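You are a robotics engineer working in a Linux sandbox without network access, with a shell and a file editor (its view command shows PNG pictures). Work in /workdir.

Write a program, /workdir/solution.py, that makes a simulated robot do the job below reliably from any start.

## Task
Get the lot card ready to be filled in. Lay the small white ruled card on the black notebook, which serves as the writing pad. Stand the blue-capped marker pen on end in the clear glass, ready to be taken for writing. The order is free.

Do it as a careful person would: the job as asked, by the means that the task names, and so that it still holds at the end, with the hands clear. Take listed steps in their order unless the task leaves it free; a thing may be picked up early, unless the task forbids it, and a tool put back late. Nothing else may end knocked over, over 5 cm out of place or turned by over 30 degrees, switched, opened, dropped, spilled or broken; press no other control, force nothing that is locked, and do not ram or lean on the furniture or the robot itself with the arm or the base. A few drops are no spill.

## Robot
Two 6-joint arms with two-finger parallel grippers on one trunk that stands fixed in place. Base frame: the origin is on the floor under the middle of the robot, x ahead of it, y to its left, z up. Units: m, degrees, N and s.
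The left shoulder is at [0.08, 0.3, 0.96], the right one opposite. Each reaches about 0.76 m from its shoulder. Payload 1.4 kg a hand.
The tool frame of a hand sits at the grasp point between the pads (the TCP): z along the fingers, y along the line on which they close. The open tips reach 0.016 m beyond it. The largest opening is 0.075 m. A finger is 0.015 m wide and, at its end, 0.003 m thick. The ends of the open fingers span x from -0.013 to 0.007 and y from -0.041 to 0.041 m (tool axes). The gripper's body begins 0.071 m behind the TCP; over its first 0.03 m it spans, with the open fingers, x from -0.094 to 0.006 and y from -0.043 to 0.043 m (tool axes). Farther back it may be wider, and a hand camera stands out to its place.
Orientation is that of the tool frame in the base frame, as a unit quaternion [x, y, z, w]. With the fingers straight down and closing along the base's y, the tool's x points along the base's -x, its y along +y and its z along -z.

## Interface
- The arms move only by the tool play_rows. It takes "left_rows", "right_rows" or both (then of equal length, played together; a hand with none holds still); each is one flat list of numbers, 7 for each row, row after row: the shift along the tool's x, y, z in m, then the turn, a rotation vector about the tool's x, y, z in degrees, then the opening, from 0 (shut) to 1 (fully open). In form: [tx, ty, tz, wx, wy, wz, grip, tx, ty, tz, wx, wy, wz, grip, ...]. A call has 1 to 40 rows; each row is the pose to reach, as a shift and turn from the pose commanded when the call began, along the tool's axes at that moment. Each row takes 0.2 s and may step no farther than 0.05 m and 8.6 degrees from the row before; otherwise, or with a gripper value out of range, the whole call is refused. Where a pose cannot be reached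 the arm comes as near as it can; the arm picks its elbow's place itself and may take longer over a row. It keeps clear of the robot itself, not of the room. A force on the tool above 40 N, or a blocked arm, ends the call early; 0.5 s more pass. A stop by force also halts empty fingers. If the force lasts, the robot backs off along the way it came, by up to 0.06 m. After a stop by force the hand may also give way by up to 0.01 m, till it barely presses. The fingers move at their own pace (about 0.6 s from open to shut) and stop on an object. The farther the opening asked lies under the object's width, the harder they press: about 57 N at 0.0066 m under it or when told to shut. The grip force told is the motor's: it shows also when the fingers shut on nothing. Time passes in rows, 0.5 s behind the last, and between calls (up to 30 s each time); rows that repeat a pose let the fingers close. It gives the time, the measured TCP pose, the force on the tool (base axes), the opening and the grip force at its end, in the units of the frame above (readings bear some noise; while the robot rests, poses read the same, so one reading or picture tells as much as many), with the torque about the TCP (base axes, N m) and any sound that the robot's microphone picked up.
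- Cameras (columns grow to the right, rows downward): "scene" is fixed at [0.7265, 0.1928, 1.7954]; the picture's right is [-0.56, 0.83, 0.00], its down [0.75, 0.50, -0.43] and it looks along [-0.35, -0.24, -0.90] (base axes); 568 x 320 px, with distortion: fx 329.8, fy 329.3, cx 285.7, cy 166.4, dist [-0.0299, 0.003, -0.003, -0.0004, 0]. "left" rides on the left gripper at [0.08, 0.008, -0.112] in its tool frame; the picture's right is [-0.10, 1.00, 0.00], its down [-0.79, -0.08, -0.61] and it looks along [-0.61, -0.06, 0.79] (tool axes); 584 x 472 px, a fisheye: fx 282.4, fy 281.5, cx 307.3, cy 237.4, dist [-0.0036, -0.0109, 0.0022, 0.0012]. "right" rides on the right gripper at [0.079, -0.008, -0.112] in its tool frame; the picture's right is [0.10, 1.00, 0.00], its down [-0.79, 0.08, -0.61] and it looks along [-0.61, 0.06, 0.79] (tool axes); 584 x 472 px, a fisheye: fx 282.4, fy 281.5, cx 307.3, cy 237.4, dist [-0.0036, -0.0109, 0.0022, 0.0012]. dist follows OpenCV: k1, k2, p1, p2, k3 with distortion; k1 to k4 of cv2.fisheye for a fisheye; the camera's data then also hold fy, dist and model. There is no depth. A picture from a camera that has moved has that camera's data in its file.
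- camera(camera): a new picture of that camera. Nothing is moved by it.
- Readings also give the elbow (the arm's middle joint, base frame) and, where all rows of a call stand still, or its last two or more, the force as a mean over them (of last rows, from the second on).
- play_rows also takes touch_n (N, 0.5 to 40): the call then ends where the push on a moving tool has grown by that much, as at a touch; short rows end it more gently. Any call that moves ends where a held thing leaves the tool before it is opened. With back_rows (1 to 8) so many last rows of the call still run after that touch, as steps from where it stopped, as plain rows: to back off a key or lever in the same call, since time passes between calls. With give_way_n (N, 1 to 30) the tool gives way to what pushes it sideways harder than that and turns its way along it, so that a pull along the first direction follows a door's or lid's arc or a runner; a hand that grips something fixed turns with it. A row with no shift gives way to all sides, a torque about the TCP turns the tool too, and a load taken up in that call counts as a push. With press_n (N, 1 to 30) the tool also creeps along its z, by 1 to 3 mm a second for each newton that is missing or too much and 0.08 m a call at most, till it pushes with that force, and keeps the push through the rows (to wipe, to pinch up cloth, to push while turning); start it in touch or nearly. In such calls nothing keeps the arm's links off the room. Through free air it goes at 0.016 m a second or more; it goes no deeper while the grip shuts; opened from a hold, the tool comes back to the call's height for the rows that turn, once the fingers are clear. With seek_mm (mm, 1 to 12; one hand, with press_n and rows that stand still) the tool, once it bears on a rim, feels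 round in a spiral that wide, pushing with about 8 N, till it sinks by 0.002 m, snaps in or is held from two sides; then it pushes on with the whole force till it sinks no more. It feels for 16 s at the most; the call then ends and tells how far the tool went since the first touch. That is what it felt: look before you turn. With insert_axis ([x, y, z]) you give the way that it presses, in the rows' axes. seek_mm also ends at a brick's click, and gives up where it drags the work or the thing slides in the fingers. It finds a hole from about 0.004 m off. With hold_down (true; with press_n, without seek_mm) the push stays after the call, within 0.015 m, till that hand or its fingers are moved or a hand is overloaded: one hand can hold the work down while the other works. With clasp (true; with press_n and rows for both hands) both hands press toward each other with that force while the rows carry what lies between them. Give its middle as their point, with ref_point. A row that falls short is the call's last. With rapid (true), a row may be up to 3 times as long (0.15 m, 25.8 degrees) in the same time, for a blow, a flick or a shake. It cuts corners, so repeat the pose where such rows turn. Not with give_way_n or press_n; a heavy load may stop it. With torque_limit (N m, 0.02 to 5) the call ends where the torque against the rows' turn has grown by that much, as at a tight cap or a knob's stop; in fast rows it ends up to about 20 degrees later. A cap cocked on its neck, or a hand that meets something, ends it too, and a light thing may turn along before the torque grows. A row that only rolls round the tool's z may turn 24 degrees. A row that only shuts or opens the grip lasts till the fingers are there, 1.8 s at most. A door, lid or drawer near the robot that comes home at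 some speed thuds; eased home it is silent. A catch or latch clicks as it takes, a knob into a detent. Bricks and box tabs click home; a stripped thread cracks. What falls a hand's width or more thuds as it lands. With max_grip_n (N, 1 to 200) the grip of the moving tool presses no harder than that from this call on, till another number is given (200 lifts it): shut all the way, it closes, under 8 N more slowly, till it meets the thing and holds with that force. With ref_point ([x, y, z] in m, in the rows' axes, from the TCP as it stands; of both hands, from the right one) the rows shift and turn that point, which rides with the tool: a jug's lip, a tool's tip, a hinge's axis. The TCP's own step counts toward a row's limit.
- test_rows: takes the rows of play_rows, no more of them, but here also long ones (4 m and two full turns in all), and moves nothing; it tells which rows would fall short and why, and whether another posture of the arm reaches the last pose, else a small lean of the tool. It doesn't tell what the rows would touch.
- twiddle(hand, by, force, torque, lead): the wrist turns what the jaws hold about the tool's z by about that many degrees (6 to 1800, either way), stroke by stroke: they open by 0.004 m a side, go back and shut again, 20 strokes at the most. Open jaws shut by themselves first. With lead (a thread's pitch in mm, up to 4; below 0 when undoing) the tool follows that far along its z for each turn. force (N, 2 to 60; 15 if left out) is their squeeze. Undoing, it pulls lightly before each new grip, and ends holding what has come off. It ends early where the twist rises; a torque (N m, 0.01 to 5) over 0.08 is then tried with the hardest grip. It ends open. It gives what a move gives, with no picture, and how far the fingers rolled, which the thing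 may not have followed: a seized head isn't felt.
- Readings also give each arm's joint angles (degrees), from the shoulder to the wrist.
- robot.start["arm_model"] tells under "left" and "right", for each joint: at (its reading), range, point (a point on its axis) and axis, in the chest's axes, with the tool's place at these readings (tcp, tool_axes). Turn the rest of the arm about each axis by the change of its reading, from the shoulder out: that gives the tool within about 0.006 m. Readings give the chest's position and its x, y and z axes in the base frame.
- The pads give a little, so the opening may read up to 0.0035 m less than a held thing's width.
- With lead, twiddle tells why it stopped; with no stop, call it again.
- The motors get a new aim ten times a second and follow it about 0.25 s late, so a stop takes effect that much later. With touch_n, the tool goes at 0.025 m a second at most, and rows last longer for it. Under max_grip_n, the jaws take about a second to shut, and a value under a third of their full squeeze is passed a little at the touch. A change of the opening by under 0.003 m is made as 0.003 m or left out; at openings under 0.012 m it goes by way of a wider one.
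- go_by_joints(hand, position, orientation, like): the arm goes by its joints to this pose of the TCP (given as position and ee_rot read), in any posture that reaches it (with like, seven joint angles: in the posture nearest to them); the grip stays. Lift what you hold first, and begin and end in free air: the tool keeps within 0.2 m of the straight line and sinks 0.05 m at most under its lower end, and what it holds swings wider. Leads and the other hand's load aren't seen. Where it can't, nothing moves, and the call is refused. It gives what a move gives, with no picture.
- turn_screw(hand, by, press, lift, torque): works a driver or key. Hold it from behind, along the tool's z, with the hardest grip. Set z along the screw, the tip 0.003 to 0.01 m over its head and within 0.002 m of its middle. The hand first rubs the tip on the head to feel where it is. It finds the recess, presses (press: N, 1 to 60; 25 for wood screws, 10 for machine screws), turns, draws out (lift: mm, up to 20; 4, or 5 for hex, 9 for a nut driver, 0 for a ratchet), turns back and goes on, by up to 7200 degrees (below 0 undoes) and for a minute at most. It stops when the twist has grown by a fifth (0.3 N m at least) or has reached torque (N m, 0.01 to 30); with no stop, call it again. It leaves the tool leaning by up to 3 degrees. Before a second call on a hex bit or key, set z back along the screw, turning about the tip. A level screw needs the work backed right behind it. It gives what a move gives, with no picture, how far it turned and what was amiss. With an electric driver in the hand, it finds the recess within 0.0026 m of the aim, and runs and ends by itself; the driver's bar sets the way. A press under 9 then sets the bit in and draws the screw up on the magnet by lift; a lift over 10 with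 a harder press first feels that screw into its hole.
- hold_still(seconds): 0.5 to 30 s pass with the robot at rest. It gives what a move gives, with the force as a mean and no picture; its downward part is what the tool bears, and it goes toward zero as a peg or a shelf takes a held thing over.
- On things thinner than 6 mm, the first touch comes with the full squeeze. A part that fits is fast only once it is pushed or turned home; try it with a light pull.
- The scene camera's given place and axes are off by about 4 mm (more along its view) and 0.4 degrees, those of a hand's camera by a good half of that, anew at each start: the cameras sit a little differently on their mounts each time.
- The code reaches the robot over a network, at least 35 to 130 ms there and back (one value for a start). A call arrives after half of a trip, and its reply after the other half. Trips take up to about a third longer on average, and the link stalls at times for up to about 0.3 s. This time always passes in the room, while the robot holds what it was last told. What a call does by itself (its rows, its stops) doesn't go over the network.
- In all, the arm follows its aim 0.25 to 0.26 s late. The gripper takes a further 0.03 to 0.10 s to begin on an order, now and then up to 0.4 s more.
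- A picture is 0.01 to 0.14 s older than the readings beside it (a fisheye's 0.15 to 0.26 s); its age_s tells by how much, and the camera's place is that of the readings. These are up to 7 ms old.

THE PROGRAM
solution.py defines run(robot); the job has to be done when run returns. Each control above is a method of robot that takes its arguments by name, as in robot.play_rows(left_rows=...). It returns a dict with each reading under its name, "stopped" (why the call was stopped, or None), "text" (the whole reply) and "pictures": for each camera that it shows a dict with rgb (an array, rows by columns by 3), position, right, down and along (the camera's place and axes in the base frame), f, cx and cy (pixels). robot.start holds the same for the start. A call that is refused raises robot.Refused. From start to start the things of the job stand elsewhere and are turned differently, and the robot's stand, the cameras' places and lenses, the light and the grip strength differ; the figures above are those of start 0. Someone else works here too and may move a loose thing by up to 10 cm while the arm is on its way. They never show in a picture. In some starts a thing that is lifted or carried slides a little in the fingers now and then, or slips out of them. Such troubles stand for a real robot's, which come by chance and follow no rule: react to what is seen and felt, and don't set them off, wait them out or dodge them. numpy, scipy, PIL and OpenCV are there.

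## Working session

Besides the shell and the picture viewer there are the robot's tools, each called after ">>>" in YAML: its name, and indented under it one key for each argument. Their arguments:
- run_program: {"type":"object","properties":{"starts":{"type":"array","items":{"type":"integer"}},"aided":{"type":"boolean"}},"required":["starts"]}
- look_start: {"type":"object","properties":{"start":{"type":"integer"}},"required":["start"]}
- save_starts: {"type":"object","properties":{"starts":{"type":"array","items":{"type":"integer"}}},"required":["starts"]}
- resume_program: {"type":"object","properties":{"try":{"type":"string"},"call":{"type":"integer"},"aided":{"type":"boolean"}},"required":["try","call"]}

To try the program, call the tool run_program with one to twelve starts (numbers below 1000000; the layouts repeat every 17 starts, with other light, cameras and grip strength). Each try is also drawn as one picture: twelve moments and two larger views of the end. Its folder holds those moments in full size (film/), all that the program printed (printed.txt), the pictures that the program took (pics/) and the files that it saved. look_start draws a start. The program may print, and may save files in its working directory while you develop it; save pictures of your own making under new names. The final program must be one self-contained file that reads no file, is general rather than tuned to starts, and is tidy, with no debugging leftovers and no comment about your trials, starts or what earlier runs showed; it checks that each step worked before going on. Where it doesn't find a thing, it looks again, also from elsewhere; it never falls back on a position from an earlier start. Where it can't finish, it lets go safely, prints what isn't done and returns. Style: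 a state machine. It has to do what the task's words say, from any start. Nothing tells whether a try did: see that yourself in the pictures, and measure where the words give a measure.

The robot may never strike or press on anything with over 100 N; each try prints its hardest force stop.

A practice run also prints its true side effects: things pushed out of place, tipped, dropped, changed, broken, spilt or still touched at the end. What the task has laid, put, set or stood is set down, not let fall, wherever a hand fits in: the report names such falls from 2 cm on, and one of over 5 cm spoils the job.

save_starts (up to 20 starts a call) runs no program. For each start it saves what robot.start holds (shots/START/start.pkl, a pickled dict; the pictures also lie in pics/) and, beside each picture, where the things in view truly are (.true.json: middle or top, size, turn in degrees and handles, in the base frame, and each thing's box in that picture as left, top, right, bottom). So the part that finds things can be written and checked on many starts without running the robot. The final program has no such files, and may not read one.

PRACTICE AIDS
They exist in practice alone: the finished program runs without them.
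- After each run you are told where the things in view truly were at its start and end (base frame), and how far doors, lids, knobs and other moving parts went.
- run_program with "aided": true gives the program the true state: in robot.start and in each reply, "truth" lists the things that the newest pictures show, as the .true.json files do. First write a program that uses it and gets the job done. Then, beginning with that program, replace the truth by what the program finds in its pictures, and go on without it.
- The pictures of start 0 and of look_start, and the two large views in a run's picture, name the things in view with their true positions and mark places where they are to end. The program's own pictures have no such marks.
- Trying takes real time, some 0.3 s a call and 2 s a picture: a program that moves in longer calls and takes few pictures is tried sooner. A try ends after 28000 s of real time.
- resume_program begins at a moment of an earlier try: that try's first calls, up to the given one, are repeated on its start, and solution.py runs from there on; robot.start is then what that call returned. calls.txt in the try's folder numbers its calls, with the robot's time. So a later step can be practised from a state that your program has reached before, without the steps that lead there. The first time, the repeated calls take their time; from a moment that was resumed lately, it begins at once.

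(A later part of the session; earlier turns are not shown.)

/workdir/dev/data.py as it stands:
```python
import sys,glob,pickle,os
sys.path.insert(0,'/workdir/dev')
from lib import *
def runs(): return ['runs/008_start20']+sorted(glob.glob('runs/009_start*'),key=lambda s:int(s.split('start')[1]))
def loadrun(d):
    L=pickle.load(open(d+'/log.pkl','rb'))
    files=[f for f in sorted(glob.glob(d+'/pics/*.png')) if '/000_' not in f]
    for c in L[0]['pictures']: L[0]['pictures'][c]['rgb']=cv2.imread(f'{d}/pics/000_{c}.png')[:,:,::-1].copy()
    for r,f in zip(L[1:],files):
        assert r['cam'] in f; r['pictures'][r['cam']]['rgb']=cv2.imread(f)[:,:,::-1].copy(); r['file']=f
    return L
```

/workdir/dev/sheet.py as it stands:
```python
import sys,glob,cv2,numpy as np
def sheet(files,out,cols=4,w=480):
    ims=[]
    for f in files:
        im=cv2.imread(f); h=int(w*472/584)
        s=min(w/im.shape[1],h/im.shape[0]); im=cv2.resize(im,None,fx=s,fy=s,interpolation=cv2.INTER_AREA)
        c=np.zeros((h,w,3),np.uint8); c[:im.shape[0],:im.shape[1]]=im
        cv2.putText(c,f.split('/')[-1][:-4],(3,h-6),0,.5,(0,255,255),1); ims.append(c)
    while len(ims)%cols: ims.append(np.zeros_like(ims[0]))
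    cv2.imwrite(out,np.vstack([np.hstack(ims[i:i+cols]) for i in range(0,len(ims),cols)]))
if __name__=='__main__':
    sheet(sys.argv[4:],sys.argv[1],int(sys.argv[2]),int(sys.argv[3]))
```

```bash
cd /workdir && cat runs/013_start0/printed.txt | head -30; echo ------; cat runs/013_start3/printed.txt | cut -c1-220 | head -80; ls runs/013_start0 runs/013_start0/pics
```

```text
SURVEY t=0 call 0 c- b- m- g-
SEARCH t=6 call 3 c[-5  3] b[-7  4] m[-4  2] g-
CALIBRATE t=10 call 5 c[-5  3] b[-7  4] m[-4  2] g[-5  0]
SURVEY t=34 call 16 c[-5  3] b[-7  4] m[-4  2] g[-5  0]
CALIBRATE t=34 call 17 c[-5  3] b[-6  4] m[-4  3] g[-5  0]
SURVEY t=56 call 27 c[-5  3] b[-6  4] m[-4  3] g[-5  0]
INSPECT_GLASS t=56 call 28 c[-5  3] b[-6  4] m[-4  2] g[-5  0]
    standing 1 0.00
TAKE_MARKER t=60 call 30 c[-5  3] b[-6  4] m[-4  2] g[-12   2]
    [held marker pen t=77.4] [50.2 -1.3 15.2] tilt 21
    hold mid [49.5  0.   9.9] ang 90 butt moved 2.0
STAND_MARKER t=77 call 40 c[-5  3] b[-6  4] m- g[-12   2]
    [held marker pen t=82.3] [45.4  6.  13.8] tilt 86
    hold mid [49.5  0.   9.9] ang 90 butt moved 0.0
    glass stays True ['0.00/0.10', '0.28/0.28']
    hold mid [83.5  0.   9.9] ang 90 butt moved 34.0
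    glass stays True ['-0.05/0.19', '0.26/0.26']
    [held marker pen t=94.9] [48.8  7.  11.6] tilt 90
INSPECT_GLASS t=97 call 53 c[-5  3] b[-6  4] m- g[-12   2]
    standing 2 1.00
SURVEY t=106 call 57 c[-5  3] b[-6  4] m- g[-13   0]
SLIDE_CARD t=109 call 59 c[-5  3] b[-6  4] m- g[-13   0]
    pressed: depth 170 inside 32 c[-5  5] b[- left tilt 35
    [moved lot card t=121.0] [-46. -15.   0.] to [570.  14. 783.] -112.0 0 tcp dist 153
SLIDE_CARD: the fingertip is not on the card
RECOVER t=121 call 64 c[41 20] b[-6  4] m- g[-13   0]
SURVEY t=124 call 66 c[41 20] b[-6  4] m- g[-13   0]
    standing 1 1.00
SLIDE_CARD t=129 call 68 c[-5  4] b[-6  4] m- g[-13   0]
    pressed: depth 127 inside 33 c[-5  3] b[- left tilt 27
------
SURVEY t=0 call 0 c- b- m- g-
CALIBRATE t=6 call 3 c[-6 -7] b[ -7 -10] m[-4 -5] g[-5 -7]
SURVEY t=27 call 13 c[-6 -7] b[ -7 -10] m[-4 -5] g[-5 -7]
CALIBRATE t=27 call 14 c[-6 -9] b[ -7 -13] m[-4 -6] g[-6 -7]
    [moved tumbler t=32.6] [-66.  76.   0.] to [ 493. -306.  828.] -98.0 0 tcp dist 399
SURVEY t=48 call 24 c[-6 -9] b[ -7 -13] m[-4 -6] g[ 60 -83]
INSPECT_GLASS t=48 call 25 c[-6 -9] b[ -7 -13] m[-4 -6] g[-3 -9]
    standing 1 0.33
TAKE_MARKER t=53 call 27 c[-6 -9] b[ -7 -13] m[-4 -6] g[-12 -11]
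    [held marker pen t=65.7] [-46.7  -6.5  31. ] tilt 3
    hold mid [-36.5  -0.   20.1] ang -77 cap moved 10.7
STAND_MARKER t=66 call 35 c[-6 -9] b[ -7 -13] m- g[-12 -11]
    [held marker pen t=73.9] [-38.5   7.3  32.5] tilt 83
    hold mid [-34.6  -0.   19.7] ang -77 cap moved 2.0
    glass stays True ['0.05/0.13', '0.30/0.34']
    hold mid [-25.3  -0.   22.4] ang -67 cap moved 19.0
    glass stays True ['0.01/0.13', '0.51/0.51']
    [held marker pen t=86.9] [-41.7   8.4  27.6] tilt 90
INSPECT_GLASS t=89 call 48 c[-6 -9] b[ -7 -13] m- g[-12 -11]
    standing 2 1.00
SURVEY t=98 call 52 c[-6 -9] b[ -7 -13] m- g[-12 -10]
SLIDE_CARD t=101 call 54 c[-6 -9] b[ -7 -13] m- g[-3 -9]
    pressed: depth 152 inside 37 c[  1 -14] b left tilt 36
    [moved lot card t=112.5] [-59.  19.   0.] to [533.  35. 783.] 22.0 0 tcp dist 118
SLIDE_CARD: the fingertip is not on the card
RECOVER t=112 call 59 c[ 60 -33] b[ -7 -13] m- g[-3 -9]
SURVEY t=116 call 61 c[ 60 -33] b[ -7 -13] m- g[-3 -9]
    standing 1 0.80
SLIDE_CARD t=120 call 63 c[-6 -8] b[ -7 -13] m- g[-3 -9]
    pressed: depth 91 inside 38 c[ -2 -10] b left tilt 23
    [moved lot card t=130.1] [-17.   4.   0.] to [517.  39. 783.] 22.0 0 tcp dist 48
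    pressed: depth 75 inside 31 c[ -7 -10] b left tilt 25
    [moved lot card t=132.0] [-20.   4.   0.] to [497.  43. 783.] 22.0 0 tcp dist 63
    pressed: depth 56 inside 24 c[-9 -8] b[  left tilt 25
    [moved lot card t=134.0] [-19.   4.   0.] to [478.  47. 783.] 22.0 0 tcp dist 68
SLIDE_CARD: the fingertip is not on the card
RECOVER t=134 call 72 c[ 10 -12] b[ -7 -13] m- g[-3 -9]
SURVEY t=137 call 74 c[ 10 -12] b[ -7 -13] m- g[-3 -9]
    standing 1 0.80
TAKE_CARD t=142 call 76 c[-6 -9] b[ -7 -13] m- g[-3 -9]
   >> 151.6 the left forearm leant on something, up to 7 N
   >> 152.6 left hand out of reach, approached as far as the arm can: row 2 (row 2: the arm would meet the robot's body; short by 0.003 m and 0.0 degrees)
   >> 152.6 the left forearm leant on something, up to 4 N
TAKE_CARD: left hand: the arm fell short
RECOVER t=153 call 80 c[-9 -6] b[ -7 -13] m- g[-3 -9]
SURVEY t=153 call 80 c[-9 -6] b[ -7 -13] m- g[-3 -9]
   >> 159.0 the left forearm leant on something, up to 4 N
    standing 1 0.80
TAKE_CARD t=159 call 82 c[-6 -9] b[ -7 -13] m- g[-4 -9]
   >> 168.7 left hand out of reach, approached as far as the arm can: row 19 (row 19: the arm would meet the robot's body; short by 0.011 m and 2.0 degrees)
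   >> 168.7 the left forearm leant on something, up to 6 N
TAKE_CARD: left hand: the arm fell short
RECOVER t=169 call 85 c[-9 -6] b[ -7 -13] m- g[-4 -9]
SURVEY t=169 call 85 c[-9 -6] b[ -7 -13] m- g[-4 -9]
   >> 175.1 the left forearm leant on something, up to 4 N
    standing 1 0.80
TAKE_CARD t=175 call 87 c[-6 -9] b[ -7 -12] m- g[-3 -9]
   >> 184.9 left hand out of reach, approached as far as the arm can: row 19 (row 19: the arm would meet the robot's body; short by 0.01 m and 1.0 degrees)
   >> 184.9 the left forearm leant on something, up to 9 N
TAKE_CARD: left hand: the arm fell short
RECOVER t=185 call 90 c[-9 -6] b[ -7 -12] m- g[-3 -9]
SURVEY t=185 call 90 c[-9 -6] b[ -7 -12] m- g[-3 -9]
   >> 191.3 the left forearm leant on something, up to 5 N
    standing 1 0.80
TAKE_CARD t=191 call 92 c[-6 -9] b[ -7 -12] m- g[-3 -9]
   >> 201.0 left hand out of reach, approached as far as the arm can: row 19 (row 19: the arm would meet the robot's body; short by 0.014 m and 2.0 degrees)
   >> 201.0 the left forearm leant on something, up to 5 N
TAKE_CARD: left hand: the arm fell short
RECOVER t=201 call 95 c[-9 -6] b[ -7 -12] m- g[-3 -9]
SURVEY t=201 call 95 c[-9 -6] b[ -7 -12] m- g[-3 -9]
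   >> 207.4 the left forearm leant on something, up to 5 N
    standing 1 0.80
TAKE_CARD t=207 call 97 c[-6 -9] b[ -7 -13] m- g[-3 -9]
   >> 217.1 left hand out of reach, approached as far as the arm can: row 19 (row 19: the arm would meet the robot's body; short by 0.008 m and 1.0 degrees)
   >> 217.1 the left forearm leant on something, up to 8 N
TAKE_CARD: left hand: the arm fell short
RECOVER t=217 call 100 c[-9 -6] b[ -7 -13] m- g[-3 -9]
SURVEY t=217 call 100 c[-9 -6] b[ -7 -13] m- g[-3 -9]
    standing 1 0.80
TAKE_CARD t=224 call 102 c[-6 -9] b[ -7 -13] m- g[-3 -9]
runs/013_start0:
calls.txt
film
film.png
log.pkl
pics
printed.txt
solution.py

runs/013_start0/pics:
000_left.json
000_left.png
000_right.json
000_right.png
000_scene.json
000_scene.png
004_scene.json
004_scene.png
006_right.json
006_right.png
010_left.json
010_left.png
013_left.json
013_left.png
015_left.json
015_left.png
018_left.json
018_left.png
020_scene.json
020_scene.png
021_scene.json
021_scene.png
024_right.json
024_right.png
026_right.json
026_right.png
029_right.json
029_right.png
031_right.json
031_right.png
034_scene.json
034_scene.png
035_scene.json
035_scene.png
037_right.json
037_right.png
040_right.json
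040_right.png
042_right.json
042_right.png
045_right.json
045_right.png
050_right.json
050_right.png
052_right.json
052_right.png
054_scene.json
054_scene.png
061_right.json
061_right.png
062_scene.json
062_scene.png
069_right.json
069_right.png
071_right.json
071_right.png
074_scene.json
074_scene.png
078_left.json
078_left.png
080_left.json
080_left.png
085_scene.json
085_scene.png
089_left.json
089_left.png
091_left.json
091_left.png
096_scene.json
096_scene.png
099_left.json
099_left.png
102_left.json
102_left.png
104_left.json
104_left.png
106_left.json
106_left.png
111_scene.json
111_scene.png
113_left.json
113_left.png
115_left.json
115_left.png
119_right.json
119_right.png
121_right.json
121_right.png
```

View /workdir/runs/013_start3/film.png

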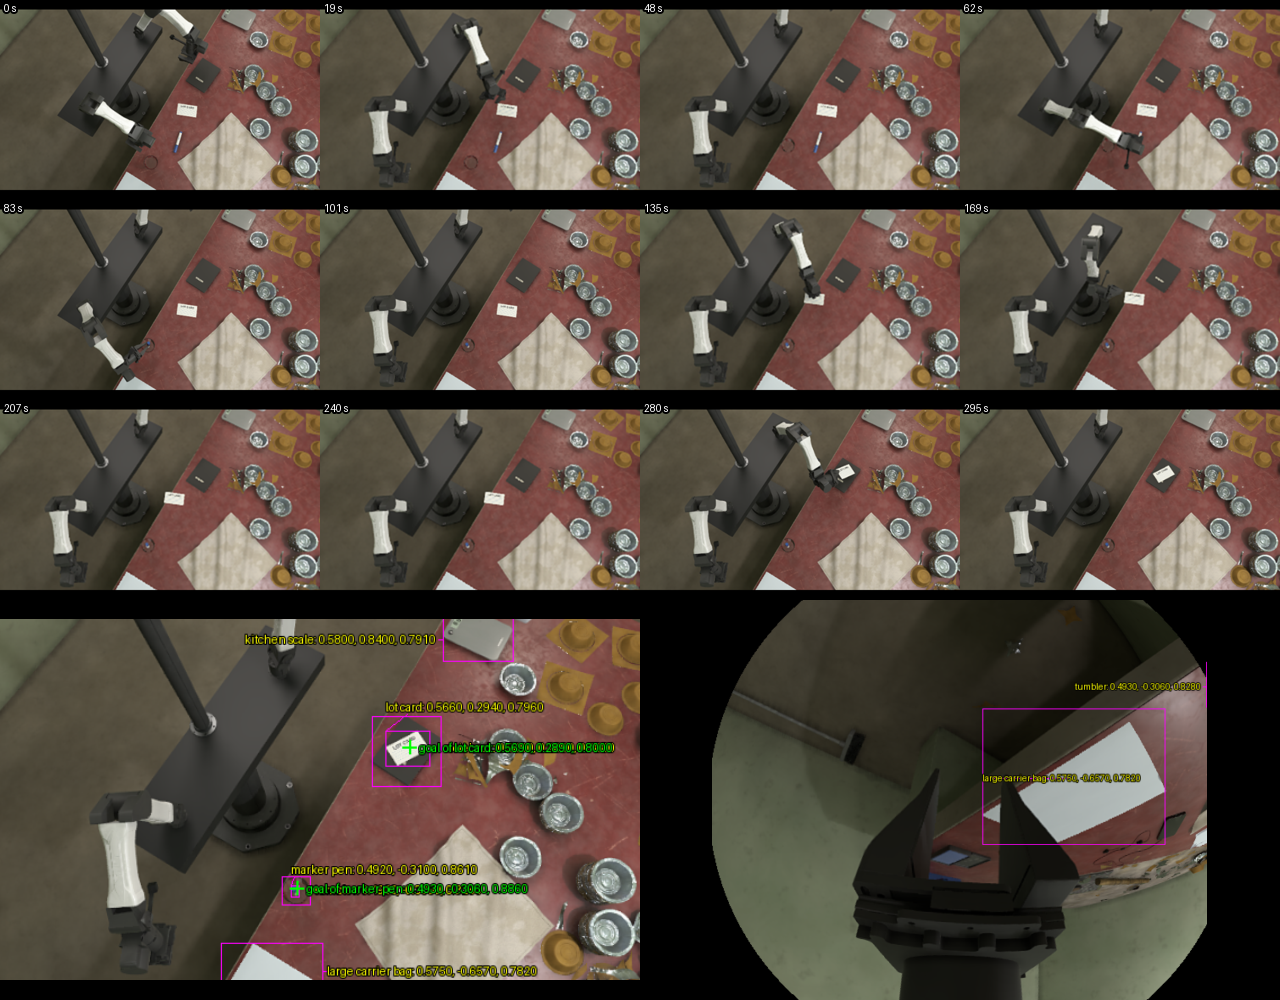

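```bash
cd /workdir && sed -n 60,90p runs/013_start0/calls.txt | cut -c1-200; ls runs/; ls dev; cat dev/mod.py
```

```text
60 114.7 s play_rows
61 116.8 s play_rows
62 116.9 s camera
63 121.0 s play_rows
64 121.1 s camera
65 122.3 s play_rows
66 124.0 s play_rows
67 129.0 s play_rows
68 129.1 s camera
69 134.6 s play_rows
70 136.7 s play_rows
71 136.8 s camera
72 140.0 s play_rows
73 140.1 s camera
74 141.4 s play_rows
75 143.0 s play_rows
76 148.1 s play_rows
77 148.2 s camera
78 153.6 s play_rows
79 155.7 s play_rows
80 155.8 s camera
81 158.0 s play_rows
82 158.1 s camera
83 160.0 s play_rows
84 160.1 s camera
85 162.0 s play_rows
86 162.1 s camera
87 163.4 s play_rows
88 165.0 s play_rows
89 170.1 s play_rows
90 170.2 s camera
002_start0
003_start0
004_start0
005_start6
006_start0
007_start1
007_start2
008_start20
009_start0
009_start1
009_start10
009_start11
009_start12
009_start13
009_start16
009_start2
009_start4
009_start5
009_start6
009_start7
010_start0
011_start0
011_start3
011_start4
012_start0
013_start0
013_start3
ba.py
base.py
data.py
e1.py
e2.py
e3.py
e4.py
e5.py
e6.py
feas.py
fitpose.py
hooks.py
job0.py
kin.py
lib.py
mod.py
reach.py
sheet.py
t_cal.py
t_cal2.py
t_card.py
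t_false.py
t_plan.py
t_scene.py
t_true.py
trace.py
true_cal.pkl
import sys,glob,types,time
sys.path.insert(0,'/workdir/dev')
from data import *
import numpy as np
src=''.join(open(f).read() for f in sorted(glob.glob('/workdir/src/*.py')))
M=types.ModuleType('M'); sys.modules['M']=M; exec(compile(src,'M','exec'),M.__dict__)
globals().update({k:v for k,v in M.__dict__.items() if not k.startswith('__')})
np.set_printoptions(precision=2,suppress=True,linewidth=200)
class FakeRobot:
    def __init__(s,start): s.start=start
def terr(th,o,per=180,add=0):
    return np.r_[(th.middle-o['centre'])[:2]*1000,(np.degrees(th.heading)-o['yaw']-add+per/2)%per-per/2]
```

```bash
cd /workdir && P=runs/013_start0/pics; python dev/sheet.py v/a.png 3 480 $P/078_left.png $P/080_left.png $P/089_left.png $P/091_left.png $P/099_left.png $P/102_left.png $P/104_left.png $P/106_left.png $P/111_scene.png
```

```text
(no output)
```

View /workdir/v/a.png

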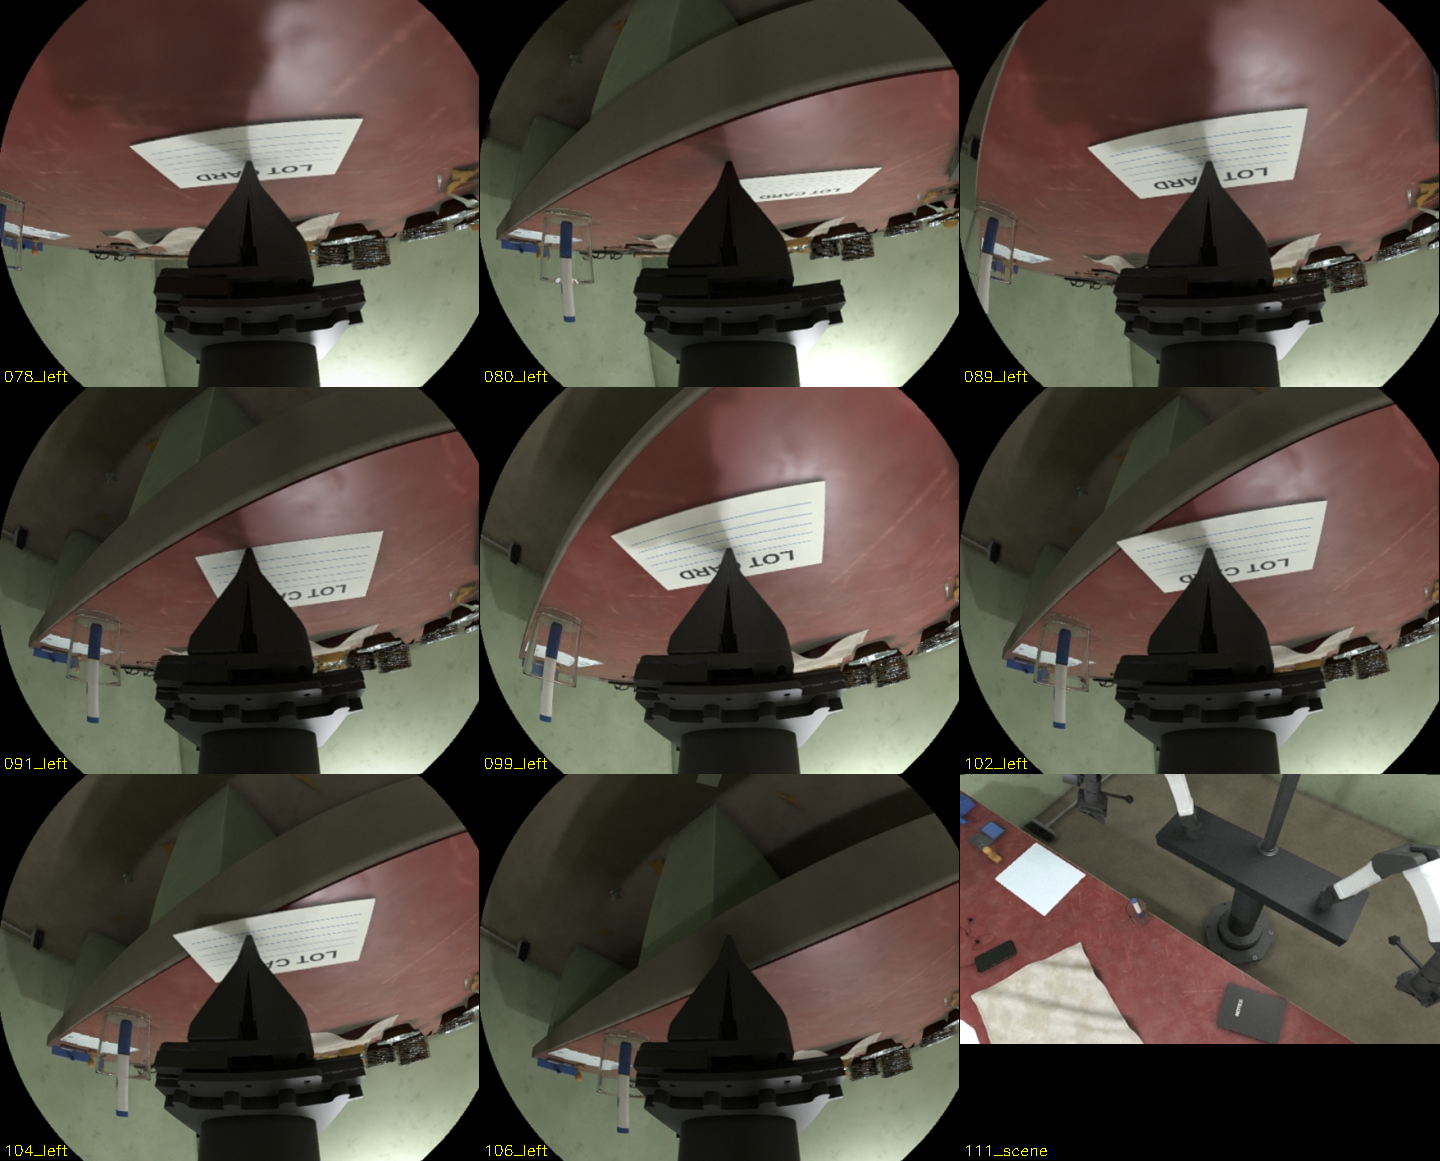

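```bash
cd /workdir && cat dev/e6.py | head -80; cat runs/012_start0/printed.txt | head -30; grep -n "press" dev/e[1-5].py dev/job0.py | head -30
```

```text
def show(tag,h,*names):
    print(tag,'t',h.pose[0].round(4),'w',h.width,[(LAST[n]['centre'],LAST[n]['yaw'],LAST[n]['tilt']) for n in names])
def run(robot):
    j=Job0(robot); j.survey(); h=j.left; j.calibrate(h); b=j.bench; C='lot card'
    v=j.look(h,b.book.middle,.4,0,0,.28); b.book,s=BOOK_OUTLINE.find(v,np.r_[b.book.middle[:2],b.top+BOOK_THICKNESS],.12); print('book',s,b.book.middle-LAST['notebook']['centre'])
    for it in range(5):
        v=j.look(h,b.card.middle,.3,0,0,.22); b.card,s=CARD_OUTLINE.find(v,b.card.middle,.12); print('card',s,b.card.middle-LAST[C]['centre'])
        e=find_edge(v,b.top,b.edge,.02,b.card.middle[1]+np.array([-.18,.18])); print('edge',e); b.edge=e or b.edge
        c,p,R,depth=plan_card_grasp(h,b,b.card); print('grasp',c,depth,b.depth(b.card.middle))
        if np.isfinite(c) and depth>.011: break
        goal=b.card.middle.copy(); goal[1]=.04; goal[0]-=b.depth(goal)-.011
        shift=goal-b.card.middle; point=b.card.middle.copy()
        c,p,R=plan_slide(h,b,point,shift)
        if c>8:
            u=-along(h.radial(point)); point=point+u*(card_reach(b.card,point,u)-.015); shift=shift*min(1,.07/np.linalg.norm(shift)); c,p,R=plan_slide(h,b,point,shift)
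        print('slide',c,shift,np.degrees(np.arccos(-R[2,2])))
        q=h.kin.joints(p+.03*UP,R); h.travel(q,b,0.0)
        h.move(h.straight(p-.006*UP,R,.012)); show('press',h,C); p0=h.pose[0]; print('  ',((p0-p)*1000).round(1),h.force)
        aimp=p-.006*UP
        for k in range(4):
            rest=(p0+shift-h.pose[0])*[1,1,0]
            if np.linalg.norm(rest)<.002: break
            nxt=aimp+rest*(1 if k==0 else .9); h.move(h.straight(nxt,R,.012,(aimp,R))); aimp=nxt; show(' pull',h,C); print('  ',((h.pose[0]-p0-shift)*1000).round(1),h.force)
        p1,R1=h.pose; h.move([h.kin.joints(p1-.004*UP,R1)],lead=False); show(' relax',h,C)
        h.move(h.straight(p1+.03*UP,R1,.015)); show(' up',h,C); b.card.middle=b.card.middle+shift
    way=unit(R[:,2]*[1,1,0]); print('dip',np.degrees(np.arcsin(-R[2,2])),'hd',np.degrees(heading_of(way)))
    q=h.kin.joints(p-BEFORE_CARD*way,R); h.travel(q,b,.055); h.settle(q); show('before',h,C); j.picture(h); j.picture()
    h.move(h.straight(p,R,.012)); h.settle(h.kin.joints(p,R)); show('at',h,C); print(((h.pose[0]-p)*1000).round(1)); j.picture(h)
    pg,Rg=h.pose; flat=aim(heading_of(way),np.pi/2,np.pi/2); corners=(b.card.corners(CARD)-pg)*[1,1,0]@flat
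    h.move([h.command+h.offset]*6,np.linspace(.05,0,6),lead=False); h.grip(0); show('grip',h,C)
    h.move(h.straight(p+.04*UP+.02*way,R,.012)); show('lift',h,C); j.picture(h); j.picture()
    p1,R1=h.pose; print('expect',p1+R1@corners.mean(0))
    h.load=np.c_[corners,np.full(4,.003)]
    hd=np.radians(15); way=along(hd); g0,g1=np.radians([25,40]); R=aim(hd,np.pi/2-g0,np.pi/2)
    far=corners[:,2].max(); mid=corners.mean(0); near=TIP-depth; L=far-near
    tipz=b.book.middle+way*(far-mid[2])-R[:,0]*mid[0]+.001*UP
    p=tipz-R[:,2]*far
    q=h.kin.joints(p+.02*UP,R); h.travel(q,b,gap=.015); h.settle(q); show('over',h,C); j.picture()
    h.move(h.straight(p,R,.008)); show('touch',h,C); h.load=np.zeros((0,4))
    u=np.linspace(0,1,9)[1:]; g=g0+(g1-g0)*u; w=.004+.026*u; phi=g0+(np.arcsin((depth*np.sin(g1)+.002)/L)-g0)*u
    E=tipz-L*(np.cos(phi)[:,None]*way-np.sin(phi)[:,None]*UP); F=aim(hd,np.pi/2-g,np.pi/2); upn=F[...,1]*np.sign(F[...,2,1])[:,None]
    P=E-F[...,2]*near+upn*w[:,None]/2; Q=h.kin.joints(P,F)
    for a in (0,2,4,6): h.move(Q[a:a+2],w[a:a+2]); show('lower',h,C)
    print(((h.pose[0]-P[-1])*1000).round(1))
    for d in (.01,.02,.035): h.move(h.straight(P[-1]-d*way,F[-1],.008)); show('back',h,C)
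    h.move(h.straight(P[-1]-.04*way+.04*UP,F[-1],.02)); show('up',h,C,'notebook')
    h.park(b); j.picture()
left [0.3 0.2 0.  0.5 0.8 0.7] top 0.7803446735884912 card [-0.0018  0.0002 -0.0012] 0.4184256871522867
book 0.625 [-0.0089  0.0003  0.0053]
card 1.0 [-0.0023 -0.0013 -0.0012]
edge None
grasp 24.42641071402077 -0.13090634976434276 0.17104151719945127
slide 1.0564132118203056 [-0.16    0.0113  0.    ] 34.00000000000001
press t [0.603  0.0326 0.7969] w 0.0 [([0.522, 0.017, 0.783], -113.0, 0)]
   [ 0.4 -0.1 -0.5] [-10.3   4.9   3.1]
 pull t [0.451  0.0407 0.7969] w 0.0 [([0.435, -0.004, 0.783], -62.0, 0)]
   [ 8.1 -3.2  0. ] [ 5.7 -2.  -0.6]
 pull t [0.4442 0.0431 0.7969] w 0.0 [([0.427, -0.005, 0.648], -116.0, 133)]
   [ 1.2 -0.7  0. ] [ 3.9 -1.7 -0.9]
   >> 31.2 heard: thud
 relax t [0.4454 0.0425 0.7972] w 0.0 [([0.504, 0.25, 0.001], -145.0, 0)]
 up t [0.4441 0.0438 0.8253] w 0.0 [([0.504, 0.25, 0.001], -145.0, 0)]
card 0.0 [-0.0124 -0.1309  0.7808]
edge (np.float64(0.4410209115317381), np.float64(-0.0007095802839028748))
grasp 6.038822896148659 -0.0025110618744830504 0.05062981398140203
slide 0.09138522593601257 [-0.0396 -0.0791  0.    ] 10.000000000000012
press t [0.4888 0.1202 0.7972] w 0.0 [([0.504, 0.25, 0.001], -145.0, 0)]
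   [-0.2  0.  -1.1] [ 1.3 -0.7  3.8]
 pull t [0.4579 0.0524 0.7976] w 0.0 [([0.504, 0.25, 0.001], -145.0, 0)]
   [ 8.6 11.3  0.3] [-4.6  5.5  0.8]
 pull t [0.4541 0.0465 0.7979] w 0.0 [([0.504, 0.25, 0.001], -145.0, 0)]
   [4.8 5.4 0.7] [3.4 2.2 3. ]
 pull t [0.4521 0.0441 0.7978] w 0.0 [([0.504, 0.25, 0.001], -145.0, 0)]
   [2.9 3.  0.6] [4.5 3.2 3. ]
 pull t [0.4515 0.0432 0.7979] w 0.0 [([0.504, 0.25, 0.001], -145.0, 0)]
   [2.3 2.  0.6] [7.2 2.  3.2]
 relax t [0.4534 0.0453 0.7979] w 0.0 [([0.504, 0.25, 0.001], -145.0, 0)]
```

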